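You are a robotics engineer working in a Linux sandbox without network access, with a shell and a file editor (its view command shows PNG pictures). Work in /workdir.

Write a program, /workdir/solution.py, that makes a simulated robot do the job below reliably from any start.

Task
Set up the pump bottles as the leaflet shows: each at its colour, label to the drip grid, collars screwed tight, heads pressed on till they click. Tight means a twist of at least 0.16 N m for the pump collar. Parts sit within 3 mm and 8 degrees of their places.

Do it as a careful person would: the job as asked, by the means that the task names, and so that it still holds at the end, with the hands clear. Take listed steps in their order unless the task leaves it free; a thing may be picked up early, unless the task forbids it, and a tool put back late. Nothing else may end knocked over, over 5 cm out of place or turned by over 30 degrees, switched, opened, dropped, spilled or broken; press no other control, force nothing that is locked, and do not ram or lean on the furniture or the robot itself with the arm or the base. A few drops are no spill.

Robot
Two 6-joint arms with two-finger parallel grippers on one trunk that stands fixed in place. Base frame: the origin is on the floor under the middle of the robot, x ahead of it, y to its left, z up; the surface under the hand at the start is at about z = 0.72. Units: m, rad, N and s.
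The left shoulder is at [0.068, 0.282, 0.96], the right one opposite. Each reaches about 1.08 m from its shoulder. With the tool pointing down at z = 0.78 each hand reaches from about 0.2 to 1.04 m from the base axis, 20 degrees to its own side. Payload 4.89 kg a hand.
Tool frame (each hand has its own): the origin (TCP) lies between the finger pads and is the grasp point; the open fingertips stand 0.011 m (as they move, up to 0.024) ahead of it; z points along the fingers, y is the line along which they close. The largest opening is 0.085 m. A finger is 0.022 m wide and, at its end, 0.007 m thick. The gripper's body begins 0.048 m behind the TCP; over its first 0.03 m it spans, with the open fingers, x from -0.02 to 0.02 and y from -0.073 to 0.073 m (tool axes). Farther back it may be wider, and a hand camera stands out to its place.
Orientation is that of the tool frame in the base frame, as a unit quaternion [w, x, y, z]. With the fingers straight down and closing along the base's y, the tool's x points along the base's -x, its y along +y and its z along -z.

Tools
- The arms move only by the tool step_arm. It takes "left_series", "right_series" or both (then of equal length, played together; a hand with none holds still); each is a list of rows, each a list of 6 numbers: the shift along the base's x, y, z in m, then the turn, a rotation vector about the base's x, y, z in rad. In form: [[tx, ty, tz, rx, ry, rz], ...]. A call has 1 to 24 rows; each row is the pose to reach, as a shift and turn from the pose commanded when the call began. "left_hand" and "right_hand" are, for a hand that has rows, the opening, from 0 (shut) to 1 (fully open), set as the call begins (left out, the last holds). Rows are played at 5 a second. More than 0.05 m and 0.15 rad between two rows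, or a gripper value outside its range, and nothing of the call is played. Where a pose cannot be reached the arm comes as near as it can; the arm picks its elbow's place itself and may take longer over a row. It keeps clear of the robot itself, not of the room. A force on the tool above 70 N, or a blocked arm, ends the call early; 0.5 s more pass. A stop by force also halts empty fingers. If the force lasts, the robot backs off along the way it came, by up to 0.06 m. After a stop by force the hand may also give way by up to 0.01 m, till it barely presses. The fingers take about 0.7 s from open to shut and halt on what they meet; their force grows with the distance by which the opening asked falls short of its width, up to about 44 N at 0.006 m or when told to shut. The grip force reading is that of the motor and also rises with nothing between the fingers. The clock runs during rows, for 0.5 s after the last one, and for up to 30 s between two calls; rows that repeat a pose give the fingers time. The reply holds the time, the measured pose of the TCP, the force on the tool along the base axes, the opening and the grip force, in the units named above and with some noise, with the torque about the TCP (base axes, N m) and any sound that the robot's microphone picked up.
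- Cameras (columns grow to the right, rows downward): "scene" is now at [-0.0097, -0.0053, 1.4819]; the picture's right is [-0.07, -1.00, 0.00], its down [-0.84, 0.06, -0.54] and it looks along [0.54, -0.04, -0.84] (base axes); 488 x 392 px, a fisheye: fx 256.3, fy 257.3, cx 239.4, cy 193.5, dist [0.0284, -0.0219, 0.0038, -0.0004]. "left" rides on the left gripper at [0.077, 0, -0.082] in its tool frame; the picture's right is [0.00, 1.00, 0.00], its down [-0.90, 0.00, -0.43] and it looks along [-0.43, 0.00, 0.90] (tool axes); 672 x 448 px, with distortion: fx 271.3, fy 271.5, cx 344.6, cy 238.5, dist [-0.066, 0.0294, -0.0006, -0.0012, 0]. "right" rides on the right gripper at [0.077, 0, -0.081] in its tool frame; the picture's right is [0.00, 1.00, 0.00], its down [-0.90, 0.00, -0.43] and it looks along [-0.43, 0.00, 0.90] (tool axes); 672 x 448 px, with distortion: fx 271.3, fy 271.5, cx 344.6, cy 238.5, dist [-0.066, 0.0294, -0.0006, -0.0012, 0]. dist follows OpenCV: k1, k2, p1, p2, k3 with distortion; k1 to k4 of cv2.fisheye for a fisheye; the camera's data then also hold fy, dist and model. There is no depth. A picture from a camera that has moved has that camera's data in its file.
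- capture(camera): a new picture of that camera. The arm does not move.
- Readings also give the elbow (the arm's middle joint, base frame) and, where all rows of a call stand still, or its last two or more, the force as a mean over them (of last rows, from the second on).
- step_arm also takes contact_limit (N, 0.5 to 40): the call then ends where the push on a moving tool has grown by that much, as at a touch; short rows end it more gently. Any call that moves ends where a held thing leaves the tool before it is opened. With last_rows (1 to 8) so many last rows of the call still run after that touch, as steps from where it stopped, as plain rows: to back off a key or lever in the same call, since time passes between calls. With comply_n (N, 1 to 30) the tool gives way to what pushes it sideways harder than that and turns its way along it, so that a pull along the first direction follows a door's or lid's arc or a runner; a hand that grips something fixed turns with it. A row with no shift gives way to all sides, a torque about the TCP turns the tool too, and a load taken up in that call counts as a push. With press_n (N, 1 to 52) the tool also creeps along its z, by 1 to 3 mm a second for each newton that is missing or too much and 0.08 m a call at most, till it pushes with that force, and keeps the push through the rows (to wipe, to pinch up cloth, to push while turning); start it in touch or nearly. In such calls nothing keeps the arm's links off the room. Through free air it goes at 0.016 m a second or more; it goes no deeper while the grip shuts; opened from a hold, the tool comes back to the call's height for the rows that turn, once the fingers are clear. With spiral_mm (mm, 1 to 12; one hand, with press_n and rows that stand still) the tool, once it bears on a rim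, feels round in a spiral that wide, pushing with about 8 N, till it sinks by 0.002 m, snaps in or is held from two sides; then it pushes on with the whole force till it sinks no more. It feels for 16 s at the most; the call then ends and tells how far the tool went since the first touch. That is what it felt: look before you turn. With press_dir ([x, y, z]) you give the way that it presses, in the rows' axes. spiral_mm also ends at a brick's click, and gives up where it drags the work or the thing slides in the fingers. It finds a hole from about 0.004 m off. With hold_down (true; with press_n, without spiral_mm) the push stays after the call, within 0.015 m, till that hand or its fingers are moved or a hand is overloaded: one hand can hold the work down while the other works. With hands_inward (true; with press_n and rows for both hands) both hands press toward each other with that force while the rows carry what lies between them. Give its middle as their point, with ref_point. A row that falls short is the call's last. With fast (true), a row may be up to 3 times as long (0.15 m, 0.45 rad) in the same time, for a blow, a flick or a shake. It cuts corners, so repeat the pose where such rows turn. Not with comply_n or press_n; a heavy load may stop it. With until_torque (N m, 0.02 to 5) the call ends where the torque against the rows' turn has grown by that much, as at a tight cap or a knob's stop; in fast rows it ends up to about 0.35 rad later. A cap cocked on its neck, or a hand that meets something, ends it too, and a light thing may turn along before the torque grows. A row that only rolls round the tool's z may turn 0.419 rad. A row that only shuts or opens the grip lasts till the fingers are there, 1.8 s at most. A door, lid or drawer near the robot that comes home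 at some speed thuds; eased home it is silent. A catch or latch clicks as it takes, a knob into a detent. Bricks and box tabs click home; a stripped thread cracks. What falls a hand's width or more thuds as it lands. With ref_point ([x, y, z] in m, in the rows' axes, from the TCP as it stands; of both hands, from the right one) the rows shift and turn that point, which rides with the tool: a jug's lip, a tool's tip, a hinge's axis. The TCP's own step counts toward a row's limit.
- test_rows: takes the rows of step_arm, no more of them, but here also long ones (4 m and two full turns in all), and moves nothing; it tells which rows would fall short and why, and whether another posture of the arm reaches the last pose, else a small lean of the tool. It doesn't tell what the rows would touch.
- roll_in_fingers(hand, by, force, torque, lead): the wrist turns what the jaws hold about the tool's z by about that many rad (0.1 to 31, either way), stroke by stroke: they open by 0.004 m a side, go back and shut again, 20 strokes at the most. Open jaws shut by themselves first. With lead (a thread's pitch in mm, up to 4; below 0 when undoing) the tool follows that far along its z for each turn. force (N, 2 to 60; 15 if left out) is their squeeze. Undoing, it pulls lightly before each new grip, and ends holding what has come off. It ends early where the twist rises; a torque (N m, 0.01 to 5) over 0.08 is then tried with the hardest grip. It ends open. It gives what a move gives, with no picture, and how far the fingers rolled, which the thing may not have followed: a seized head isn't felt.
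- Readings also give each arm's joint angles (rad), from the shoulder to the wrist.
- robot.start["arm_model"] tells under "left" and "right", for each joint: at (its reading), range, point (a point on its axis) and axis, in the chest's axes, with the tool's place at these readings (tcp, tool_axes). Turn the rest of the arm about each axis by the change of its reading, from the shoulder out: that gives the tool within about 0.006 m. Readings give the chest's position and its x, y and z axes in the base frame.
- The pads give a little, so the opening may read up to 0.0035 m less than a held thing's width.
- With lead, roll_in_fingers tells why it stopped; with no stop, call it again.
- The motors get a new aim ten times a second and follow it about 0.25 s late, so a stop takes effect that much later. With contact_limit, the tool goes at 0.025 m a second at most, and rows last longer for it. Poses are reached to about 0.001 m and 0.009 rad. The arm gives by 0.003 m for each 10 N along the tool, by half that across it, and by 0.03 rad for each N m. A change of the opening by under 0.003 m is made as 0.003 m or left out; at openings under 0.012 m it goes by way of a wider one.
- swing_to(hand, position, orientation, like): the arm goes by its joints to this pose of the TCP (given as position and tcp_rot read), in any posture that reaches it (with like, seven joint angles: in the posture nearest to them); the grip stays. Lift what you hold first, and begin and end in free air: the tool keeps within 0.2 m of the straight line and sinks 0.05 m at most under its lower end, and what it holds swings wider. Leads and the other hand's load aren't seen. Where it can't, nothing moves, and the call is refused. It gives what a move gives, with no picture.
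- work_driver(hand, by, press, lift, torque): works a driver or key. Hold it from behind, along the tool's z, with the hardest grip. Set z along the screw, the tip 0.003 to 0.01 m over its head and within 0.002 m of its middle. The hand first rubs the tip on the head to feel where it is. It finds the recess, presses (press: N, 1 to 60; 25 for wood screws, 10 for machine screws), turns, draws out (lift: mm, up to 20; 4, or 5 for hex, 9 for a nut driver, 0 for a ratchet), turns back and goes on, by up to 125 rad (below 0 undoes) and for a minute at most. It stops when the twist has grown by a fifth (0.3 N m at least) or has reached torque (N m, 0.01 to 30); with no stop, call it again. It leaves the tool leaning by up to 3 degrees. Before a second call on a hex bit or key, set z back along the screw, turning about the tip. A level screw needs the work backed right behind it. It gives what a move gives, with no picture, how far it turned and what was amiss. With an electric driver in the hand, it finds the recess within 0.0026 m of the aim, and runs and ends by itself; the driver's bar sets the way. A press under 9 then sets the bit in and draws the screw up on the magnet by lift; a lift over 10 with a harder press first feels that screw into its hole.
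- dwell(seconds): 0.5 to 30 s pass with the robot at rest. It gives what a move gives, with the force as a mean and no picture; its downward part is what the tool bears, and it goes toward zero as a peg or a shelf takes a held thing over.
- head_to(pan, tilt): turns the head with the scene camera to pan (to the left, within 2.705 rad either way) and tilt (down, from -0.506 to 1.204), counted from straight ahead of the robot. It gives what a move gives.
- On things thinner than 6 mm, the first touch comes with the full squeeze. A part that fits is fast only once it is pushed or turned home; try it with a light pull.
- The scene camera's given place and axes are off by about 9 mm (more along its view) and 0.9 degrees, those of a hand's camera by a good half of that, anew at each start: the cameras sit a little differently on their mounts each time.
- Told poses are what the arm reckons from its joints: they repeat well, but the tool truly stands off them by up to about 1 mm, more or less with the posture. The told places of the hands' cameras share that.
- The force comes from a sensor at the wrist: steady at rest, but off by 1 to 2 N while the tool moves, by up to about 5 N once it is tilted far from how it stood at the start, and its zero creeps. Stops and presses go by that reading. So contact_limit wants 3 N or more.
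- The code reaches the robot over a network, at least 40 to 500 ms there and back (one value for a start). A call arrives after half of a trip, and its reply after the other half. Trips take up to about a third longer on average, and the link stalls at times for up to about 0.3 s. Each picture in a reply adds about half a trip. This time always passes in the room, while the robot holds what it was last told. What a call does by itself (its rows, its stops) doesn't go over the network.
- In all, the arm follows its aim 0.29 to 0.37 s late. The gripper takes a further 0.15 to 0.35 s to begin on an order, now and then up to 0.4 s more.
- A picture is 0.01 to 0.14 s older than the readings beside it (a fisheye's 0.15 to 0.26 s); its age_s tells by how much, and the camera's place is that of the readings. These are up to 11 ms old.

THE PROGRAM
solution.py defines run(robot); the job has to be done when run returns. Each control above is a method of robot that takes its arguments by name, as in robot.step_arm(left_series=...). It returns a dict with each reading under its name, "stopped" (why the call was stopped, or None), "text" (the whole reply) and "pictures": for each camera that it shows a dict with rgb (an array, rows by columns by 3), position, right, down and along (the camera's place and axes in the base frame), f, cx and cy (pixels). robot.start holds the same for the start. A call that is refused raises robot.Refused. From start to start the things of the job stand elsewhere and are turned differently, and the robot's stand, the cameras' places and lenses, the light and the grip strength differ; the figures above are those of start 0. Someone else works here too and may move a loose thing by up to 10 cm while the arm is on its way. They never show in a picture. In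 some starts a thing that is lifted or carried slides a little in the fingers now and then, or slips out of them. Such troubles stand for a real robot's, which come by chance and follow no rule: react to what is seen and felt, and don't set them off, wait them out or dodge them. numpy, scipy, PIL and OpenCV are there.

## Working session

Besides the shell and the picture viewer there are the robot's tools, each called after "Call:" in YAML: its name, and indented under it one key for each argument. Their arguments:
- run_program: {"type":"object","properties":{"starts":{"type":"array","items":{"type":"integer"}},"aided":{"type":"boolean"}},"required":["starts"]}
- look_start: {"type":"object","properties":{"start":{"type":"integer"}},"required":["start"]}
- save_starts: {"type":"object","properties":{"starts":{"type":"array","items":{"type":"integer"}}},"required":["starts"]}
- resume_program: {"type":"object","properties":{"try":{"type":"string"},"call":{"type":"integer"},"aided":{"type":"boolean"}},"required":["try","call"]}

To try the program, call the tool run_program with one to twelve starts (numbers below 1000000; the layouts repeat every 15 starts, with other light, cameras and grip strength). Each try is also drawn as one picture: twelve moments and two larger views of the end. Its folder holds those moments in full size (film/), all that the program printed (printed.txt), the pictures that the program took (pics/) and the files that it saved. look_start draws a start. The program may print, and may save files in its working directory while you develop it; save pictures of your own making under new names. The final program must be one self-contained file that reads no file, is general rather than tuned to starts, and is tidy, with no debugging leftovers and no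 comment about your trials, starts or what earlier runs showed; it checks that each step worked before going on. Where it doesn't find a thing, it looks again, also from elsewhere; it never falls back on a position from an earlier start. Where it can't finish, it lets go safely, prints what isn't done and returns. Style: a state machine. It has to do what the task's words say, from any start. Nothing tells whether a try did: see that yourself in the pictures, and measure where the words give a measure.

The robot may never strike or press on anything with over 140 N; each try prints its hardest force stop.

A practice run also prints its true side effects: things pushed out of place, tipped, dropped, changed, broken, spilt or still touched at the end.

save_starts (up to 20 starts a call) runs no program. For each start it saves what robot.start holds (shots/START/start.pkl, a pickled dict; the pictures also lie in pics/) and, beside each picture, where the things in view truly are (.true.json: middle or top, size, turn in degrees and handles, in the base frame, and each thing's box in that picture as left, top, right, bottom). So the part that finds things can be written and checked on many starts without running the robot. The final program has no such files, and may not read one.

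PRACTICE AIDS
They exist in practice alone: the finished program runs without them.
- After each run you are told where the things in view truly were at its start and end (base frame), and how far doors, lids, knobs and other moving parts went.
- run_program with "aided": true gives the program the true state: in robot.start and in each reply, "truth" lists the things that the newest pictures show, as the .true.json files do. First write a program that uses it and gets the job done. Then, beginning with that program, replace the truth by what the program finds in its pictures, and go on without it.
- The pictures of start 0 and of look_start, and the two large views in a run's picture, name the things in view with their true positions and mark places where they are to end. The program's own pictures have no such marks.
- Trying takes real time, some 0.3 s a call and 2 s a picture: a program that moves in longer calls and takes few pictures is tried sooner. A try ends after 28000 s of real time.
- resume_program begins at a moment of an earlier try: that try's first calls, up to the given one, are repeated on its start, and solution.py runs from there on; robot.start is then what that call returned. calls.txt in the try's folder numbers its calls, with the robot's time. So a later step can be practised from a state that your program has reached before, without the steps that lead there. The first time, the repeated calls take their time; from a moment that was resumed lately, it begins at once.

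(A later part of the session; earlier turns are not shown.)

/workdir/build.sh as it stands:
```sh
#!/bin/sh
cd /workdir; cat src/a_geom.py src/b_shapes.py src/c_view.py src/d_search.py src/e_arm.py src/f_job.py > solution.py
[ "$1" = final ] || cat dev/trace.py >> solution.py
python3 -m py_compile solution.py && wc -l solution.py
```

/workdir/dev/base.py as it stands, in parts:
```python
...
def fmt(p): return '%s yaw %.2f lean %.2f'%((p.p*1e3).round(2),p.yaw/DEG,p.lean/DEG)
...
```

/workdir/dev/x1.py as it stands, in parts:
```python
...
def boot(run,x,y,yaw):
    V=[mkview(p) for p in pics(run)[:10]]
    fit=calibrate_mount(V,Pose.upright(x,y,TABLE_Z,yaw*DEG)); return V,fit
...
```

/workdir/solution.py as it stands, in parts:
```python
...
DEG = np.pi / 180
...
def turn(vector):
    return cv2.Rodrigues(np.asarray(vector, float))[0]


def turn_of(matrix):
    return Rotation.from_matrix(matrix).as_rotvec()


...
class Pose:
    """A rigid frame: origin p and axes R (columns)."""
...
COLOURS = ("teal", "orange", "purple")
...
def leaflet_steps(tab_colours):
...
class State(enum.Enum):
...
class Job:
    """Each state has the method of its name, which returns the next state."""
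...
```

```bash
cd /workdir && cat src/e_arm.py; cat dev/trace.py dev/mkresume.py dev/base.py dev/seg.sh dev/over.sh
```

```text
# ----------------------------------------------------------------------------------------------
# The arms
# ----------------------------------------------------------------------------------------------

FULL_OPENING = 0.085
SHOULDER = np.array([0.06, 0.42, 0.96])     # where the first two axes of the left arm meet
LONGEST_STRETCH = 0.803
JOINT_RADIUS = 0.065
GIVE = 0.5 * MM                             # how far the arm yields to a newton along the tool


def tool_axes(heading, tilt=0.0):
    """The tool pointing down, then leant by tilt toward a heading; its camera trails behind."""
    return turn(EZ * heading) @ turn(-EY * tilt) @ np.diag([-1.0, 1.0, -1.0])


class Posture:
    """How the left arm stands for a pose of its tool."""

    def __init__(self, tool):
        along = tool.R[:, 2]
        wrist = tool.p - along * 0.242
        x, y, _ = wrist - SHOULDER
        self.bearing = np.arctan2(y, x) + np.arcsin(min(0.134 / np.hypot(x, y), 1))
        across = turn(EZ * self.bearing) @ EY
        link = unit(np.cross(along, across))
        bend = wrist - 0.1 * link
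        self.joints = np.array([tool.p - along * 0.17, wrist, bend, bend + 0.127 * across])
        self.stretch = np.linalg.norm(np.cross(bend - SHOULDER, across))    # of upper arm and forearm
        self.roll = np.arctan2(-link @ tool.R[:, 1], -link @ tool.R[:, 0])  # of the wrist's last joint
        self.possible = self.stretch < LONGEST_STRETCH and abs(self.roll) < 2.8 and abs(along @ across) < 0.9


def reachable(tool, rise):
    """Whether the arm reaches a pose, and one that much higher."""
    return Posture(tool).possible and Posture(tool.raised(rise)).possible


def within_reach(tool):
    """The pose, drawn toward the shoulder as far as the arm's length demands."""
    for _ in range(100):
        if Posture(tool).stretch < LONGEST_STRETCH:
            break
        tool = tool.shifted(unit((SHOULDER - tool.p) * (1, 1, 0)) * 4 * MM)
    return tool


def backed(tool, height):
    """The pose that much higher on the line along which the open fingers come and go."""
    way = EZ - tool.R[:, 2]
    return tool.shifted(way * height / way[2])


class Stopped(Exception):
    """A move ended early that was not meant to."""


class Arm:
    def __init__(self, robot, side):
        self.robot, self.side = robot, side
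        self.reply = robot.start
        self.pose = self.measured()
        self.mount = Pose()
        self.told_mounts = []
        self._note_camera(robot.start["pictures"][side])

    def reading(self, name):
        return np.array(self.reply[f"{self.side}_{name}"])

    def measured(self):
        w, x, y, z = self.reading("tcp_rot")
        return Pose(self.reading("position"), Rotation.from_quat([x, y, z, w]).as_matrix())

    @property
    def opening(self):
        return float(self.reading("opening"))

    @property
    def wrist(self):
        return self.reading("joint angles")[-1]

    @property
    def push(self):
        return self.reading("ft_force")[2]

    @property
    def twist(self):
        return self.reading("ft_torque")[2]

    @property
    def heard_click(self):
        sounds = [line for line in self.reply["text"].splitlines() if "heard" in line]
        return any("snap" in line or "click" in line for line in sounds)

    def _note_camera(self, picture):
        """Average the camera's told place on the tool; it then gives the tool's pose with less noise."""
        told = told_pose(picture)
        self.told_mounts.append(self.measured().inverse() @ told)
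        turns = Rotation.from_matrix([m.R for m in self.told_mounts])
        self.told_mount = Pose(np.median([m.p for m in self.told_mounts], 0), turns.mean().as_matrix())
        self.pose = told @ self.told_mount.inverse()

    def look(self):
        picture = self.robot.capture(camera=self.side)["pictures"][self.side]
        self._note_camera(picture)
        return View(picture, self.mount, [(gripper_shape(round(self.opening, 4)), self.pose)])

    def vantage(self, point, heading, tilt, distance):
        """The tool's pose from which the camera sees a point from this far, clear of the fingers."""
        axes = tool_axes(heading, tilt)
        camera = Pose(R=axes) @ self.told_mount
        return within_reach(Pose(point - camera.at(unit(np.array([0, -0.14, 1])) * distance), axes))

    def step(self, rows, opening=None, **options):
        """One call with rows that count from the pose commanded last; tells whether they ran to their end."""
        options[f"{self.side}_series"] = np.asarray(rows, float).tolist()
        if opening is not None:
            options[f"{self.side}_hand"] = float(np.clip(opening / FULL_OPENING, 0, 1))
        self.reply = self.robot.step_arm(**options)
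        self.pose = self.measured()
        if self.reply["stopped"] and not options.keys() & {"contact_limit", "until_torque", "press_n"}:
            raise Stopped(self.reply["stopped"])
        return not self.reply["stopped"]

    def rest(self, rows=3, **options):
        return self.step(np.zeros((rows, 6)), **options)

    def set_fingers(self, opening):
        self.rest(1, opening=opening)

    def move(self, *goals, stride=0.04, rest=2, **options):
        """Go through the goals in straight lines, a stride for each row, and rest at the last."""
        poses, start = [], self.pose
        for goal in goals:
            spin = turn_of(goal.R @ start.R.T)
            n = int(max(start.distance(goal) / stride, np.linalg.norm(spin) / 0.125)) + 1
            poses += [Pose(start.p + (goal.p - start.p) * k / n, turn(spin * k / n) @ start.R) for k in range(1, n + 1)]
            start = goal
        poses += [start] * rest
        for first in range(0, len(poses), 24):
            batch = poses[first:first + 24]
            if not self.step([np.r_[p.p - self.pose.p, turn_of(p.R @ self.pose.R.T)] for p in batch], **options):
                return False
            if self.pose.distance(batch[-1]) < 1.5 * MM:
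                self.pose = batch[-1]
        return True

    def travel(self, goal, height, **options):
        """Go to a pose by way of a height, turning the way that the wrist's range allows."""
        start, end = (within_reach(p.raised(max(height - p.p[2], 0))) for p in (self.pose, goal))
        first, last = Posture(start), Posture(end)
        spin = last.roll - first.roll + wrap(last.bearing - first.bearing)
        lean = turn_of(end.spun(-spin).R @ start.R.T)
        shares = np.linspace(0, 1, int(abs(spin) / 1.2) + 2)
        way = [Pose(start.p + (end.p - start.p) * k, turn(lean * k) @ start.R).spun(spin * k) for k in shares]
        self.move(*map(within_reach, way), goal, **options)
        if self.pose.distance(goal) > 10 * MM:
            raise Stopped("the arm fell short")

    def roll(self, angle, rise=0.0, pace=0.4, **options):
        """Turn the upright tool about its axis in one call, rising evenly."""
        n = int(np.ceil(abs(angle) / pace - 1e-6)) or 1
        shares = np.minimum(np.arange(1, min(n + 2, 24) + 1) / n, 1)
        return self.step(np.outer(shares, (0, 0, rise, 0, 0, angle)), **options)

    def ease(self, free_push):
        """Back off until the tool no longer bears on what is under it."""
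        for _ in range(3):
            if self.push - free_push > 2:
                self.move(self.pose.raised(0.9 * GIVE * (self.push - free_push)))


# ---- development trace (not part of the final program)
import time as _time
_log=open('trace.txt','w')
def _say(*a): print(*a,file=_log,flush=True)
def _f(p): return '%s y%.1f l%.1f'%((p.p*1e3).round(1),p.yaw/DEG,p.lean/DEG)
_names={id(v):k for k,v in list(globals().items()) if isinstance(v,Shape)}
def _nm(s): return _names.get(id(s)) or _names[id(s.parts[0][0])]+'+%d'%(len(s.parts)-1)
_quiet=[0]; _fits=[]; _depth=[0]; _n=[0]; _job=[None]
_fit_shape,_find=fit_shape,find
def fit_shape(shape,pose,*a,**k):
    f=_fit_shape(shape,pose,*a,**k)
    if not _depth[0] and not (_quiet[0] and not isinstance(shape,Assembly)): _say('    fit',_nm(shape),'d',((f.pose.p-pose.p)*1e3).round(1),(turn_of(f.pose.R@pose.R.T)/DEG).round(1),'n',f.count,'s %.2f'%f.support)
    _fits.append(f)
    return f
def find(look,views,*a,**k):
    _depth[0]+=1; t=_time.process_time(); r=_find(look,views,*a,**k); _depth[0]-=1
    _say('    find',_nm(look.shape),'%.1fs'%(_time.process_time()-t),' | '.join('%s n%d s%.2f'%(_f(f.pose),f.count,f.support) for f in r)); return r
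_step,_look=Arm.step,Arm.look
def _step2(s,rows,opening=None,**o):
    try: return _step(s,rows,opening,**dict(o))
    finally:
        _n[0]+=1; r=s.reply; extra=[l for l in r['text'].split('\n') if not l.startswith(('left_','right_','chest','head pan','clock','left joints','right joints'))]
        _say('  #%d t%.0f'%(_n[0],r['clock']),'r%d'%len(rows),'' if opening is None else 'o=%.0f'%(opening*1e3),' '.join('%s=%s'%(k[:5],v) for k,v in o.items() if k!='press_dir'),(s.pose.p*1e3).round(1),'j%.2f'%s.wrist,'F',r[s.side+'_ft_force'],'Tz %.2f'%s.twist,'o%.1f'%(s.opening*1e3),' '.join(extra).replace('(left hand)','').replace('the force on the tool changed by as much as was asked','touch')[:150])
def _look2(s):
    _n[0]+=1; _say('  #%d look'%_n[0]); return _look(s)
Arm.step,Arm.look=_step2,_look2
_plan,_layby=Planner.plan,Planner.layby; _pd=[0]
def _tool(T): P=Posture(T); return 'heading %.0f tilt %.0f stretch %.3f roll %.2f'%(np.arctan2(-T.R[0,1],T.R[1,1])/DEG,np.sign(T.R[2,0])*-(np.pi-T.lean)/DEG,P.stretch,P.roll)
def _plan2(s,pose):
    t=_time.process_time(); _pd[0]+=1; p=_plan(s,pose); _pd[0]-=1
    if not _pd[0]: _say('    plan %.1fs'%(_time.process_time()-t),_f(pose),p and _tool(p.take)+' cost %.1f w %.1f'%(p.cost,p.width*1e3))
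    return p
def _layby2(s,plan):
    t=_time.process_time(); _pd[0]+=1; p=_layby(s,plan); _pd[0]-=1
    if not _pd[0]: _say('    layby %.1fs'%(_time.process_time()-t),p and _f(p)+' '+_tool(p@plan.grip))
    return p
Planner.plan,Planner.layby=_plan2,_layby2
_tfind=Tumbled.find; _recs=[]
import pickle as _pk
def _tfind2(s,views,centre,radius,screens,hints=()):
    _depth[0]+=1; t=_time.process_time(); r=_tfind(s,views,centre,radius,screens,hints); _depth[0]-=1
    _say('    tumbled',_nm(s.shape),'%.1fs'%(_time.process_time()-t),' | '.join('%s n%d s%.2f'%(_f(f.pose),f.count,f.support) for f in r))
    _recs.append(dict(call=_n[0],n=len(views),shape=_nm(s.shape),feature=s.feature,centre=centre,radius=radius,screens=[(_nm(a),b.p,b.R) for a,b in screens],hints=[(b.p,b.R) for b in hints],mount=(views[0].mount.p,views[0].mount.R),found=[(f.pose.p,f.pose.R,f.support) for f in r]))
    _pk.dump(_recs,open('tumbled.pkl','wb')); return r
Tumbled.find=_tfind2
def _wrap(name):
    m=getattr(Job,name)
    def w(s):
        _job[0]=s; _say(name.upper(),s.visits[State[name.upper()]],s.step.name if s.step else ''); return m(s)
    setattr(Job,name,w)
for _s in State:
    if _s is not State.DONE: _wrap(_s.name.lower())
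_fl,_ex=Job.follow_load,Job.examine
def _fl2(s,view):
    _quiet[0]=1; _fits.clear(); a=s.load()[0][1]; _fl(s,view); b=s.load()[0][1]; _quiet[0]=0; T=s.arm.pose.R
    _say('    load',_nm(s.thing.shape),'d',((b.p-a.p)@T*1e3).round(1),(turn_of(b.R@a.R.T)@T/DEG).round(1),'n',_fits[0].count,'firm %.2f best %.2f'%(_fits[0].support,max(f.support for f in _fits)))
def _ex2(s,step):
    _quiet[0]=1; seat,f=_ex(s,step); _quiet[0]=0
    if f is None: _say('    exam',_nm(step.kind.shape),'NOT SEEN s 0.00'); return seat,f
    p=step.kind.turned_like(f.pose,seat)
    _say('    exam',_nm(step.kind.shape),'d',((p.p-seat.p)*1e3).round(1),(turn_of(p.R@seat.R.T)/DEG).round(1),'n',f.count,'s %.2f'%f.support); return seat,f
Job.follow_load,Job.examine=_fl2,_ex2
_sweep=Planner.sweep
def _sweep2(s,shape,pose):
    t=_time.process_time(); p=_sweep(s,shape,pose)
    _say('    sweep %.1fs'%(_time.process_time()-t),_f(pose),p and _tool(p[0])+' shift %s'%((p[1].p-p[0].p)*1e3).round())
    return p
Planner.sweep=_sweep2
# mkresume.py RUN NDONE [last step]: solution.py goes on from a moment of RUN at which NDONE steps were done
exec(open('/workdir/dev/base.py').read())
run,n=sys.argv[1],int(sys.argv[2]); last=int(sys.argv[3]) if len(sys.argv)>3 else 13
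m=runmount(run); T=open(f'/workdir/runs/{run}/trace.txt').read()
holes=[[float(x)/1e3 for x in h.split()] for h in re.findall(r'\[([^\]]*)\]',re.search(r'find INSERT_TOP.*',T)[0])]
os.system('/workdir/build.sh')
open('/workdir/solution.py','a').write(f'''

_park,_ch=Job.park,Job.choose
def _park2(s):
    s.arm.mount=Pose({m.p.tolist()},turn({turn_of(m.R).tolist()})); s.steps=leaflet_steps(COLOURS); s.holes=list(np.array({holes}))
    for t in s.steps[:{n}]: t.done=t.fastened=True
    s.step=s.steps[{n}]
    return State.SURVEY
Job.park=_park2
Job.choose=lambda s: State.DONE if all(t.done for t in s.steps[:{last}]) else _ch(s)
''')
import sys,glob,os,json,pickle,time
sys.path.insert(0,'/workdir/dev')
for _f in sorted(glob.glob('/workdir/src/[a-e]_*.py')): exec(open(_f).read())
from util import load,save
def fmt(p): return '%s yaw %.2f lean %.2f'%((p.p*1e3).round(2),p.yaw/DEG,p.lean/DEG)
CAM=Pose([0.07675,0,-0.0814],Rotation.from_matrix(np.array([[0,1,0],[-0.9026,0,-0.4305],[-0.4305,0,0.9026]]).T).as_matrix())
def mkview(path,mount=Pose(),w=0.085):
    v=View(load(path),mount); v.screens=[(gripper_shape(w),v.told@CAM.inverse())]; return v
def tile(ims,cols):
    h=max(i.shape[0] for i in ims); w=max(i.shape[1] for i in ims); rows=(len(ims)+cols-1)//cols
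    W=np.zeros((rows*h,cols*w,3),'u1')
    for k,i in enumerate(ims): W[(k//cols)*h:(k//cols)*h+i.shape[0],(k%cols)*w:(k%cols)*w+i.shape[1]]=i
    return W
def draw(view,items,scale=3,crop=None):
    im=cv2.resize(view.rgb.astype('u1'),None,fx=scale,fy=scale,interpolation=cv2.INTER_CUBIC); allp=[]
    for it in items:
        pts,px,nr=view.outline(it[0],it[1],it[2] if len(it)>2 else ())
        if not len(px): continue
        allp.append(px); off,st=view.find_edges(px,nr,1.5)
        for p,o,s in zip(px,off,st):
            q=(p+0.5)*scale-0.5
            cv2.circle(im,(int(q[0]*8),int(q[1]*8)),7,(0,255,0) if abs(o)<0.8 and s>7 else (255,0,0),-1,cv2.LINE_AA,3)
    if crop=='auto' and allp:
        a=np.vstack(allp); lo=np.maximum(a.min(0)-12,0).astype(int); hi=(a.max(0)+12).astype(int); crop=(*lo,*hi)
    if crop is not None and crop!='auto': im=im[crop[1]*scale:crop[3]*scale,crop[0]*scale:crop[2]*scale]
    return im
M13=Pose(np.array([-1.46,1.66,-3.3])*MM,turn(np.array([-0.18,-0.06,-0.89])*DEG))
def runpic(run,call):
    """picture file of the look with this call number in the trace"""
    d=glob.glob(f'/workdir/runs/{run}*')[0]
    looks=[int(l.split()[0][1:]) for l in open(d+'/trace.txt') if l.rstrip().endswith(' look')]
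    return sorted(glob.glob(d+'/pics/*left.png'),key=lambda p:int(os.path.basename(p).split('_')[0]))[1:][looks.index(int(call))]
import re
def mount(s):
    if s==13: return M13
    mp,mR,sp,sR=pickle.load(open(f'/tmp/mo{s}.pkl','rb')); return Pose(mp,mR)
def looks(run,pat):
    L=open(f'/workdir/runs/{run}/trace.txt').read().split('\n')
    return [[int(m.split()[0][1:]) for m in L[i+1:i+7] if m.endswith(' look')][0] for i,l in enumerate(L) if re.match(pat,l)]
def runmount(run):
    f=f'/tmp/mount_{run}.pkl'
    if not os.path.exists(f):
        L=open(glob.glob(f'/workdir/runs/{run}*')[0]+'/trace.txt').read().split('TAKE_STOCK')[0]
        V=[mkview(runpic(run,c)) for c in re.findall(r'#(\d+) look',L)][-10:]
        m=re.search(r'find STAND\+0 \S+ \[ *(\S+) +(\S+) +\S+ *\] y(\S+)',L)
        fit=calibrate_mount(V,Pose.upright(float(m[1])*MM,float(m[2])*MM,TABLE_Z,float(m[3])*DEG))
        pickle.dump((V[0].mount.p,V[0].mount.R),open(f,'wb'))
    return Pose(*pickle.load(open(f,'rb')))
#!/bin/sh
# seg.sh RUN 'start regex' [n-th match] [lines]
awk -v pat="$2" -v n="${3:-1}" '$0~pat{c++} c>=n' runs/$1/trace.txt | sed 's/; the commanded.*//; s/stopped in row [0-9]* : //' | cut -c1-${5:-150} | head -${4:-50}
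#!/bin/sh
# retries and oddities of all tries of a run
cd /workdir/runs; for d in $1_start*; do echo "== $d: $(grep "^[A-Z_]* [2-9]\|^LOOK\|^RECOV\|^GIVE\|^SET_\|^ALIGN\|^PRESS\|DROPPED\|ABANDON" $d/trace.txt | grep -v "^VERIFY 2 collar\|^VERIFY 2 head" | sed 's/ bottle.*//; s/ in its frame//; s/ the / /' | tr '\n' ';' | cut -c1-${2:-400})"; done
```

```bash
cd /workdir && cat > dev/mkres2.py <<'EOF'
# mkres2.py RUN x y yaw NDONE LAST [holes]: resume build for an untraced run
import sys
args=sys.argv[1:]
src=open('/workdir/dev/x1.py').read().split("if __name__")[0]; exec(src)
run=args[0]; x,y,yaw=map(float,args[1:4]); n,last=int(args[4]),int(args[5]); holes=eval(args[6]) if len(args)>6 else []
V,fit=boot(run,x,y,yaw); m=V[0].mount; print(fmt(fit.pose),fit.support,m.p*1e3,turn_of(m.R)/DEG)
os.system('/workdir/build.sh')
open('/workdir/solution.py','a').write(f'''

_park,_ch=Job.park,Job.choose
def _park2(s):
    s.arm.mount=Pose({m.p.tolist()},turn({turn_of(m.R).tolist()})); s.steps=leaflet_steps(COLOURS); s.holes=list(np.array({holes}))
    for t in s.steps[:{n}]: t.done=t.fastened=True
    s.step=s.steps[{n}]
    return State.SURVEY
Job.park=_park2
Job.choose=lambda s: State.DONE if all(t.done for t in s.steps[:{last}]) else _ch(s)
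''')
EOF
grep -n "COLOURS *=" src/*.py; sed -n 70,90p runs/052_start103/calls.txt | cut -c1-160; cat runs/052_start103/printed.txt | tail -5; ls runs/052_start103
```

```text
src/b_shapes.py:21:COLOURS = ("teal", "orange", "purple")
70 193.8 s step_arm
71 195.3 s step_arm
72 196.8 s step_arm
73 200.8 s step_arm
74 201.0 s capture
75 206.8 s step_arm
76 207.0 s capture
77 209.5 s step_arm
78 209.8 s capture
79 213.0 s step_arm
80 214.8 s step_arm
81 216.2 s step_arm
82 217.7 s step_arm
83 219.6 s step_arm
84 225.2 s step_arm
85 225.4 s capture
86 230.1 s step_arm
87 230.3 s capture
88 235.0 s step_arm
89 235.2 s capture
90 263.8 s step_arm
No way to take the purple bottle where it is.
No way to take the purple bottle where it is.
No way to take the purple bottle where it is.
No way to take the purple bottle where it is.
Not done: purple bottle at its tab; insert in the teal bottle; insert in the orange bottle; insert in the purple bottle; collar tight on the teal bottle; collar tight on the orange bottle; collar tight on the purple bottle; head clicked onto the teal bottle; head clicked onto the orange bottle; head clicked onto the purple bottle
calls.txt
film
film.png
pics
printed.txt
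solution.py
```

```bash
cd /workdir && python3 dev/mkres2.py 052_start103 0.71 0.115 -115 3 4
```

```text
2168 solution.py
[709.71 115.41 718.78] yaw -114.97 lean 0.00 0.9004884004884005 [ -0.97307301   1.39170849 -12.14351976] [-0.30148662 -0.35721529 -0.04849677]
```

Call:
resume_program:
  try: "052_start103"
  call: 83

```text
start 103: the program crashed; ended at 220 s after 0 calls; force stops 0; side effects: pb purple is still touched; picture: runs/058_start103/film.png
truly, at the start (base frame, m): bamboo bottle stand middle [0.71, 0.115, 0.74], turned -115.0 degrees; teal bottle middle [0.975, 0.304, 0.781], turned -135.0 degrees; pump insert middle [0.568, -0.101, 0.786], turned -135.0 degrees; orange bottle middle [0.924, 0.253, 0.781], turned -135.0 degrees; pump insert middle [0.522, -0.147, 0.786], turned -135.0 degrees; purple bottle middle [1.026, 0.356, 0.781], turned -135.0 degrees; pump insert middle [0.476, -0.193, 0.786], turned -135.0 degrees; drip grid middle [0.889, 0.389, 0.731], turned -135.0 degrees; pump collar middle [0.506, -0.035, 0.732], turned -135.0 degrees; pump head middle [0.45, 0.021, 0.733], turned -135.0 degrees; pump collar middle [0.458, -0.083, 0.732], turned -135.0 degrees; pump head middle [0.402, -0.027, 0.733], turned -135.0 degrees; pump collar middle [0.41, -0.132, 0.732], turned -135.0 degrees; pump head middle [0.354, -0.075, 0.733], turned -135.0 degrees; pump parts tray middle [0.462, -0.087, 0.766], turned -135.0 degrees; pump bottle leaflet middle [0.884, -0.097, 0.853], turned -130.0 degrees
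truly, at the end (base frame, m): bamboo bottle stand middle [0.71, 0.115, 0.74], turned -115.0 degrees; teal bottle middle [0.771, 0.169, 0.789], turned -116.0 degrees; pump insert middle [0.568, -0.101, 0.786], turned -135.0 degrees; orange bottle middle [0.74, 0.102, 0.789], turned -115.0 degrees; pump insert middle [0.522, -0.147, 0.786], turned -135.0 degrees; purple bottle middle [1.026, 0.357, 0.85], turned -135.0 degrees; pump insert middle [0.476, -0.193, 0.786], turned -135.0 degrees; drip grid middle [0.672, 0.134, 0.739], turned -115.0 degrees; pump collar middle [0.506, -0.035, 0.732], turned -135.0 degrees; pump head middle [0.45, 0.021, 0.733], turned -135.0 degrees; pump collar middle [0.458, -0.083, 0.732], turned -135.0 degrees; pump head middle [0.402, -0.027, 0.733], turned -135.0 degrees; pump collar middle [0.41, -0.132, 0.732], turned -135.0 degrees; pump head middle [0.354, -0.075, 0.733], turned -135.0 degrees; empty bottle tray middle [0.932, 0.347, 0.728], turned -135.0 degrees
Traceback (most recent call last):
  File "solution.py", line 2098, in run
    Job(robot).run()
    ~~~^^^^^^^
  File "solution.py", line 1501, in __init__
    self.robot, self.arm = robot, Arm(robot, "left")
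                                  ~~~^^^^^^^^^^^^^^^
  File "solution.py", line 1015, in __init__
    self._note_camera(robot.start["pictures"][side])
                      ~~~~~~~~~~~~~~~~~~~~~~~^^^^^^
KeyError: 'left'
```

Call:
resume_program:
  try: "052_start103"
  call: 89

```text
start 103: the program ran to its end; ended at 872 s after 145 calls; force stops 0; side effects: none; picture: runs/059_start103/film.png
truly, at the start (base frame, m): bamboo bottle stand middle [0.71, 0.115, 0.74], turned -115.0 degrees; teal bottle middle [0.975, 0.304, 0.781], turned -135.0 degrees; pump insert middle [0.568, -0.101, 0.786], turned -135.0 degrees; orange bottle middle [0.924, 0.253, 0.781], turned -135.0 degrees; pump insert middle [0.522, -0.147, 0.786], turned -135.0 degrees; purple bottle middle [1.026, 0.356, 0.781], turned -135.0 degrees; pump insert middle [0.476, -0.193, 0.786], turned -135.0 degrees; drip grid middle [0.889, 0.389, 0.731], turned -135.0 degrees; pump collar middle [0.506, -0.035, 0.732], turned -135.0 degrees; pump head middle [0.45, 0.021, 0.733], turned -135.0 degrees; pump collar middle [0.458, -0.083, 0.732], turned -135.0 degrees; pump head middle [0.402, -0.027, 0.733], turned -135.0 degrees; pump collar middle [0.41, -0.132, 0.732], turned -135.0 degrees; pump head middle [0.354, -0.075, 0.733], turned -135.0 degrees; pump parts tray middle [0.462, -0.087, 0.766], turned -135.0 degrees; pump bottle leaflet middle [0.884, -0.097, 0.853], turned -130.0 degrees
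truly, at the end (base frame, m): bamboo bottle stand middle [0.71, 0.115, 0.74], turned -115.0 degrees; teal bottle middle [0.771, 0.169, 0.789], turned -116.0 degrees; pump insert middle [0.568, -0.101, 0.786], turned -135.0 degrees; orange bottle middle [0.74, 0.102, 0.789], turned -115.0 degrees; pump insert middle [0.522, -0.147, 0.786], turned -135.0 degrees; purple bottle middle [1.066, 0.519, 0.742], turned 96.0 degrees; pump insert middle [0.476, -0.193, 0.786], turned -135.0 degrees; drip grid middle [0.672, 0.134, 0.739], turned -115.0 degrees; pump collar middle [0.506, -0.035, 0.732], turned -135.0 degrees; pump head middle [0.45, 0.021, 0.733], turned -135.0 degrees; pump collar middle [0.458, -0.083, 0.732], turned -135.0 degrees; pump head middle [0.402, -0.027, 0.733], turned -135.0 degrees; pump collar middle [0.41, -0.132, 0.732], turned -135.0 degrees; pump head middle [0.354, -0.075, 0.733], turned -135.0 degrees; empty bottle tray middle [0.932, 0.347, 0.728], turned -135.0 degrees
Not done: purple bottle at its tab; insert in the teal bottle; insert in the orange bottle; insert in the purple bottle; collar tight on the teal bottle; collar tight on the orange bottle; collar tight on the purple bottle; head clicked onto the teal bottle; head clicked onto the orange bottle; head clicked onto the purple bottle
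```

```bash
cd /workdir && cut -c1-210 runs/059_start103/trace.txt | grep -v "^  #" | head -120
```

```text
SURVEY 1 purple bottle at its tab
    find STAND+3 0.8s [709.5 115.9 719.7] y-115.1 l0.0 n1133 s0.85
    find STAND+3 1.1s [709.3 115.6 719.8] y-115.3 l0.0 n1177 s0.87
    find STAND+3 0.7s [708.9 115.7 720. ] y-115.2 l0.0 n1004 s0.85
    find STAND+3 0.6s 
    find STAND+3 0.7s [710.1 115.5 719.6] y-115.2 l0.0 n969 s0.86
    find STAND+3 0.5s 
TAKE_STOCK 1 purple bottle at its tab
    find TRAY 1.1s [931.2 345.8 718.8] y45.3 l0.0 n822 s0.86 | [460.9 -86.4 719.8] y45.0 l0.0 n678 s0.55
    find LEAFLET 1.7s [809.8 -34.8 720.2] y-130.4 l0.0 n413 s0.74 | [1208.2  436.9  720.1] y-45.0 l0.0 n285 s0.42
    find BOTTLE 1.0s 
    find INSERT_TOP 1.4s [ 567.2 -100.7  812.8] y0.0 l0.0 n368 s0.84 | [ 521.  -146.6  813. ] y0.0 l0.0 n314 s0.85 | [ 475.1 -192.3  812.9] y0.0 l0.0 n311 s0.82
    find COLLAR_TOP 1.2s [457.2 -82.2 723.9] y-0.0 l0.0 n192 s1.00 | [ 409.2 -130.2  724. ] y0.0 l0.0 n192 s0.98 | [505.3 -34.2 724. ] y0.0 l0.0 n192 s0.98
    find HEAD 1.9s [359.7 -80.7 723.9] y-134.8 l0.0 n170 s0.99 | [407.7 -33.  723.9] y-135.2 l0.0 n170 s0.99 | [455.8  15.1 723.9] y-135.4 l0.0 n168 s0.99
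    find BOTTLE 1.1s 
    tumbled BOTTLE 35.3s 
CHOOSE 1 purple bottle at its tab
SURVEY 2 purple bottle at its tab
    find STAND+3 0.8s 
    find STAND+3 1.1s [709.6 115.6 719.7] y-115.3 l0.0 n1118 s0.86
    find STAND+3 1.0s 
    find STAND+3 0.8s 
    find STAND+3 0.7s [709.7 115.6 719.5] y-115.1 l0.0 n908 s0.82
    find STAND+3 0.2s 
TAKE_STOCK 2 purple bottle at its tab
    find TRAY 1.1s [931.  346.3 718.4] y45.3 l0.0 n966 s0.82 | [461.  -86.5 719.9] y45.0 l0.0 n549 s0.59
    find LEAFLET 1.8s [810.2 -34.6 720.2] y-130.4 l0.0 n387 s0.72
    find BOTTLE 1.0s 
    find INSERT_TOP 1.4s [ 567.2 -100.6  812.9] y0.0 l0.0 n314 s0.85 | [ 521.4 -146.6  812.9] y0.0 l0.0 n307 s0.75 | [ 475.4 -192.4  812.9] y0.0 l0.0 n167 s0.82
    find COLLAR_TOP 1.1s [457.7 -82.3 723.9] y0.0 l0.0 n192 s0.98 | [ 409.6 -130.3  724. ] y0.0 l0.0 n192 s0.97 | [505.6 -34.3 724. ] y0.0 l0.0 n192 s0.96
    find HEAD 2.1s [456.1  15.  723.9] y-134.9 l0.0 n169 s1.00 | [408.1 -32.7 723.9] y-135.0 l0.0 n171 s0.98 | [360.2 -80.6 723.9] y-134.8 l0.0 n167 s0.99
    find BOTTLE 1.0s 
    tumbled BOTTLE 30.0s 
CHOOSE 2 purple bottle at its tab
SURVEY 3 purple bottle at its tab
    find STAND+3 1.0s [709.7 115.7 719.7] y-115.2 l0.0 n1166 s0.87
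    find STAND+3 1.1s [708.9 115.4 719.8] y-115.3 l0.0 n1109 s0.87
    find STAND+3 0.8s 
    find STAND+3 0.1s 
    find STAND+3 0.8s [709.9 115.5 719.6] y-115.1 l0.0 n928 s0.84
    find STAND+3 0.7s 
TAKE_STOCK 3 purple bottle at its tab
    find TRAY 1.1s [930.8 346.4 718.9] y45.3 l0.0 n796 s0.88 | [460.8 -86.3 720. ] y45.0 l0.0 n744 s0.66
    find LEAFLET 1.8s [810.  -34.6 720.2] y-130.4 l0.0 n360 s0.80
    find BOTTLE 1.0s 
    find INSERT_TOP 1.2s [ 567.2 -100.8  812.7] y0.0 l0.0 n392 s0.82 | [ 521.1 -146.8  813. ] y0.0 l0.0 n390 s0.82 | [ 475.1 -192.5  813. ] y0.0 l0.0 n384 s0.82
    find COLLAR_TOP 1.1s [505.4 -34.4 723.8] y0.0 l0.0 n288 s0.94 | [ 408.8 -130.4  724. ] y0.0 l0.0 n192 s0.99 | [457.  -82.5 724. ] y0.0 l0.0 n192 s0.98
    find HEAD 1.9s [456.   15.  723.7] y-135.2 l0.0 n250 s1.00 | [359.3 -80.9 723.9] y-135.4 l0.0 n169 s0.99 | [407.4 -32.8 724. ] y-134.4 l0.0 n173 s0.97
    find BOTTLE 1.0s 
    tumbled BOTTLE 26.7s 
CHOOSE 3 purple bottle at its tab
SURVEY 4 purple bottle at its tab
    find STAND+3 0.8s [709.6 115.7 719.8] y-115.1 l0.0 n1134 s0.84
    find STAND+3 1.1s [709.3 115.5 719.7] y-115.3 l0.0 n1177 s0.86
    find STAND+3 0.7s [708.8 115.3 719.9] y-115.3 l0.0 n1016 s0.86
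    find STAND+3 0.6s 
    find STAND+3 0.7s [710.1 115.5 719.6] y-115.3 l0.0 n973 s0.86
    find STAND+3 0.5s 
TAKE_STOCK 4 purple bottle at its tab
    find TRAY 1.0s [931.2 345.7 718.8] y45.3 l0.0 n828 s0.87 | [460.9 -86.6 719.7] y45.0 l0.0 n680 s0.54
    find LEAFLET 1.6s [809.8 -34.8 720.2] y-130.4 l0.0 n413 s0.71 | [1209.   436.7  720.1] y-45.1 l0.0 n285 s0.42
    find BOTTLE 1.4s 
    find INSERT_TOP 1.3s [ 567.2 -100.8  812.8] y0.0 l0.0 n375 s0.84 | [ 475.3 -192.4  812.9] y0.0 l0.0 n311 s0.85 | [ 521.  -146.5  812.9] y0.0 l0.0 n311 s0.81
    find COLLAR_TOP 1.1s [457.3 -82.3 723.9] y0.0 l0.0 n192 s0.98 | [ 409.4 -130.4  724. ] y0.0 l0.0 n192 s0.95 | [505.2 -34.4 723.9] y0.0 l0.0 n192 s0.93
    find HEAD 1.9s [407.7 -33.3 723.8] y-135.2 l0.0 n169 s0.98 | [359.8 -80.8 723.8] y-134.7 l0.0 n170 s0.97 | [455.7  14.8 723.9] y-134.6 l0.0 n168 s0.96
    find BOTTLE 1.5s 
    tumbled BOTTLE 31.7s 
CHOOSE 4 purple bottle at its tab
SURVEY 5 purple bottle at its tab
    find STAND+3 0.8s [711.6 112.7 720. ] y-112.3 l0.0 n725 s0.67
    find STAND+3 1.1s [709.4 115.6 719.7] y-115.3 l0.0 n1112 s0.85
    find STAND+3 0.9s 
    find STAND+3 0.7s 
    find STAND+3 0.7s [710.1 115.8 719.6] y-115.2 l0.0 n907 s0.82
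    find STAND+3 0.2s 
TAKE_STOCK 5 purple bottle at its tab
    find TRAY 1.1s [931.4 346.1 718.5] y45.3 l0.0 n970 s0.83 | [460.8 -86.6 719.8] y45.0 l0.0 n511 s0.64
    find LEAFLET 1.8s [810.  -34.6 720.2] y-130.4 l0.0 n392 s0.70
    find BOTTLE 1.3s 
    find INSERT_TOP 1.5s [ 567.1 -100.4  812.9] y0.0 l0.0 n312 s0.86 | [ 521.1 -146.4  812.9] y0.0 l0.0 n307 s0.79 | [ 475.2 -192.3  813. ] y0.0 l0.0 n171 s0.87
    find COLLAR_TOP 1.2s [457.3 -82.5 723.9] y0.0 l0.0 n192 s0.99 | [ 409.2 -130.4  723.9] y0.0 l0.0 n192 s0.96 | [505.3 -34.4 724. ] y0.0 l0.0 n192 s0.96
    find HEAD 2.1s [407.8 -32.8 723.9] y-134.5 l0.0 n171 s0.98 | [359.9 -80.7 723.9] y-134.9 l0.0 n167 s0.99 | [455.8  15.1 723.9] y-135.3 l0.0 n169 s0.92
    find BOTTLE 1.4s 
    tumbled BOTTLE 39.5s 
CHOOSE 5 purple bottle at its tab
SURVEY 6 purple bottle at its tab
    find STAND+3 0.9s [709.5 115.8 719.7] y-115.2 l0.0 n1164 s0.86
    find STAND+3 1.0s [709.2 115.7 719.8] y-115.3 l0.0 n1110 s0.85
    find STAND+3 0.8s 
    find STAND+3 0.1s 
    find STAND+3 0.7s [709.6 115.4 719.6] y-115.2 l0.0 n923 s0.85
    find STAND+3 0.7s 
TAKE_STOCK 6 purple bottle at its tab
    find TRAY 1.0s [930.9 346.2 719.1] y45.3 l0.0 n798 s0.79 | [460.8 -86.4 720. ] y44.9 l0.0 n747 s0.63
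    find LEAFLET 1.7s [809.8 -34.7 720.2] y-130.4 l0.0 n355 s0.77
    find BOTTLE 0.9s 
    find INSERT_TOP 1.2s [ 521.1 -146.6  812.9] y0.0 l0.0 n395 s0.86 | [ 567.1 -100.8  812.8] y0.0 l0.0 n392 s0.86 | [ 475.1 -192.5  813. ] y0.0 l0.0 n385 s0.85
    find COLLAR_TOP 1.1s [505.5 -34.4 723.9] y-0.0 l0.0 n288 s0.98 | [457.3 -82.4 723.9] y0.0 l0.0 n192 s0.98 | [ 409.5 -130.3  723.9] y0.0 l0.0 n192 s0.94
    find HEAD 1.9s [455.9  14.9 723.8] y-135.6 l0.0 n250 s1.00 | [407.9 -33.  723.8] y-135.0 l0.0 n187 s0.96 | [359.8 -81.1 723.8] y-135.1 l0.0 n169 s0.98
    find BOTTLE 1.0s 
    tumbled BOTTLE 31.5s 
CHOOSE 6 purple bottle at its tab
SURVEY 7 purple bottle at its tab
    find STAND+3 0.9s [709.3 116.2 719.7] y-115.2 l0.0 n1133 s0.85
    find STAND+3 1.2s [709.3 115.6 719.8] y-115.2 l0.0 n1177 s0.88
    find STAND+3 0.8s [709.3 115.7 720. ] y-115.2 l0.0 n1018 s0.84
    find STAND+3 0.6s 
    find STAND+3 0.8s [709.9 115.6 719.6] y-115.2 l0.0 n1012 s0.86
    find STAND+3 0.5s 
TAKE_STOCK 7 purple bottle at its tab
    find TRAY 1.0s [931.3 346.  718.7] y45.3 l0.0 n829 s0.84 | [461.  -86.3 719.7] y44.9 l0.0 n680 s0.57
    find LEAFLET 1.7s [810.  -34.6 720.2] y-130.3 l0.0 n411 s0.75 | [1207.9  436.7  720.1] y-44.8 l0.0 n282 s0.42
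    find BOTTLE 1.1s 
    find INSERT_TOP 1.4s [ 567.2 -100.7  812.9] y0.0 l0.0 n384 s0.87 | [ 521.  -146.5  813. ] y0.0 l0.0 n313 s0.87 | [ 475.3 -192.5  813. ] y0.0 l0.0 n311 s0.86
    find COLLAR_TOP 1.3s [457.3 -82.4 724. ] y0.0 l0.0 n192 s1.00 | [ 409.4 -130.3  724. ] y0.0 l0.0 n192 s0.99 | [505.4 -34.4 724. ] y0.0 l0.0 n192 s0.98
    find HEAD 2.0s [359.7 -80.7 723.9] y-135.3 l0.0 n169 s1.00 | [455.8  15.  724. ] y-134.8 l0.0 n168 s0.98 | [407.8 -33.1 723.9] y-135.7 l0.0 n169 s0.98
    find BOTTLE 1.1s 
    tumbled BOTTLE 35.1s 
CHOOSE 7 purple bottle at its tab
SURVEY 8 purple bottle at its tab
```

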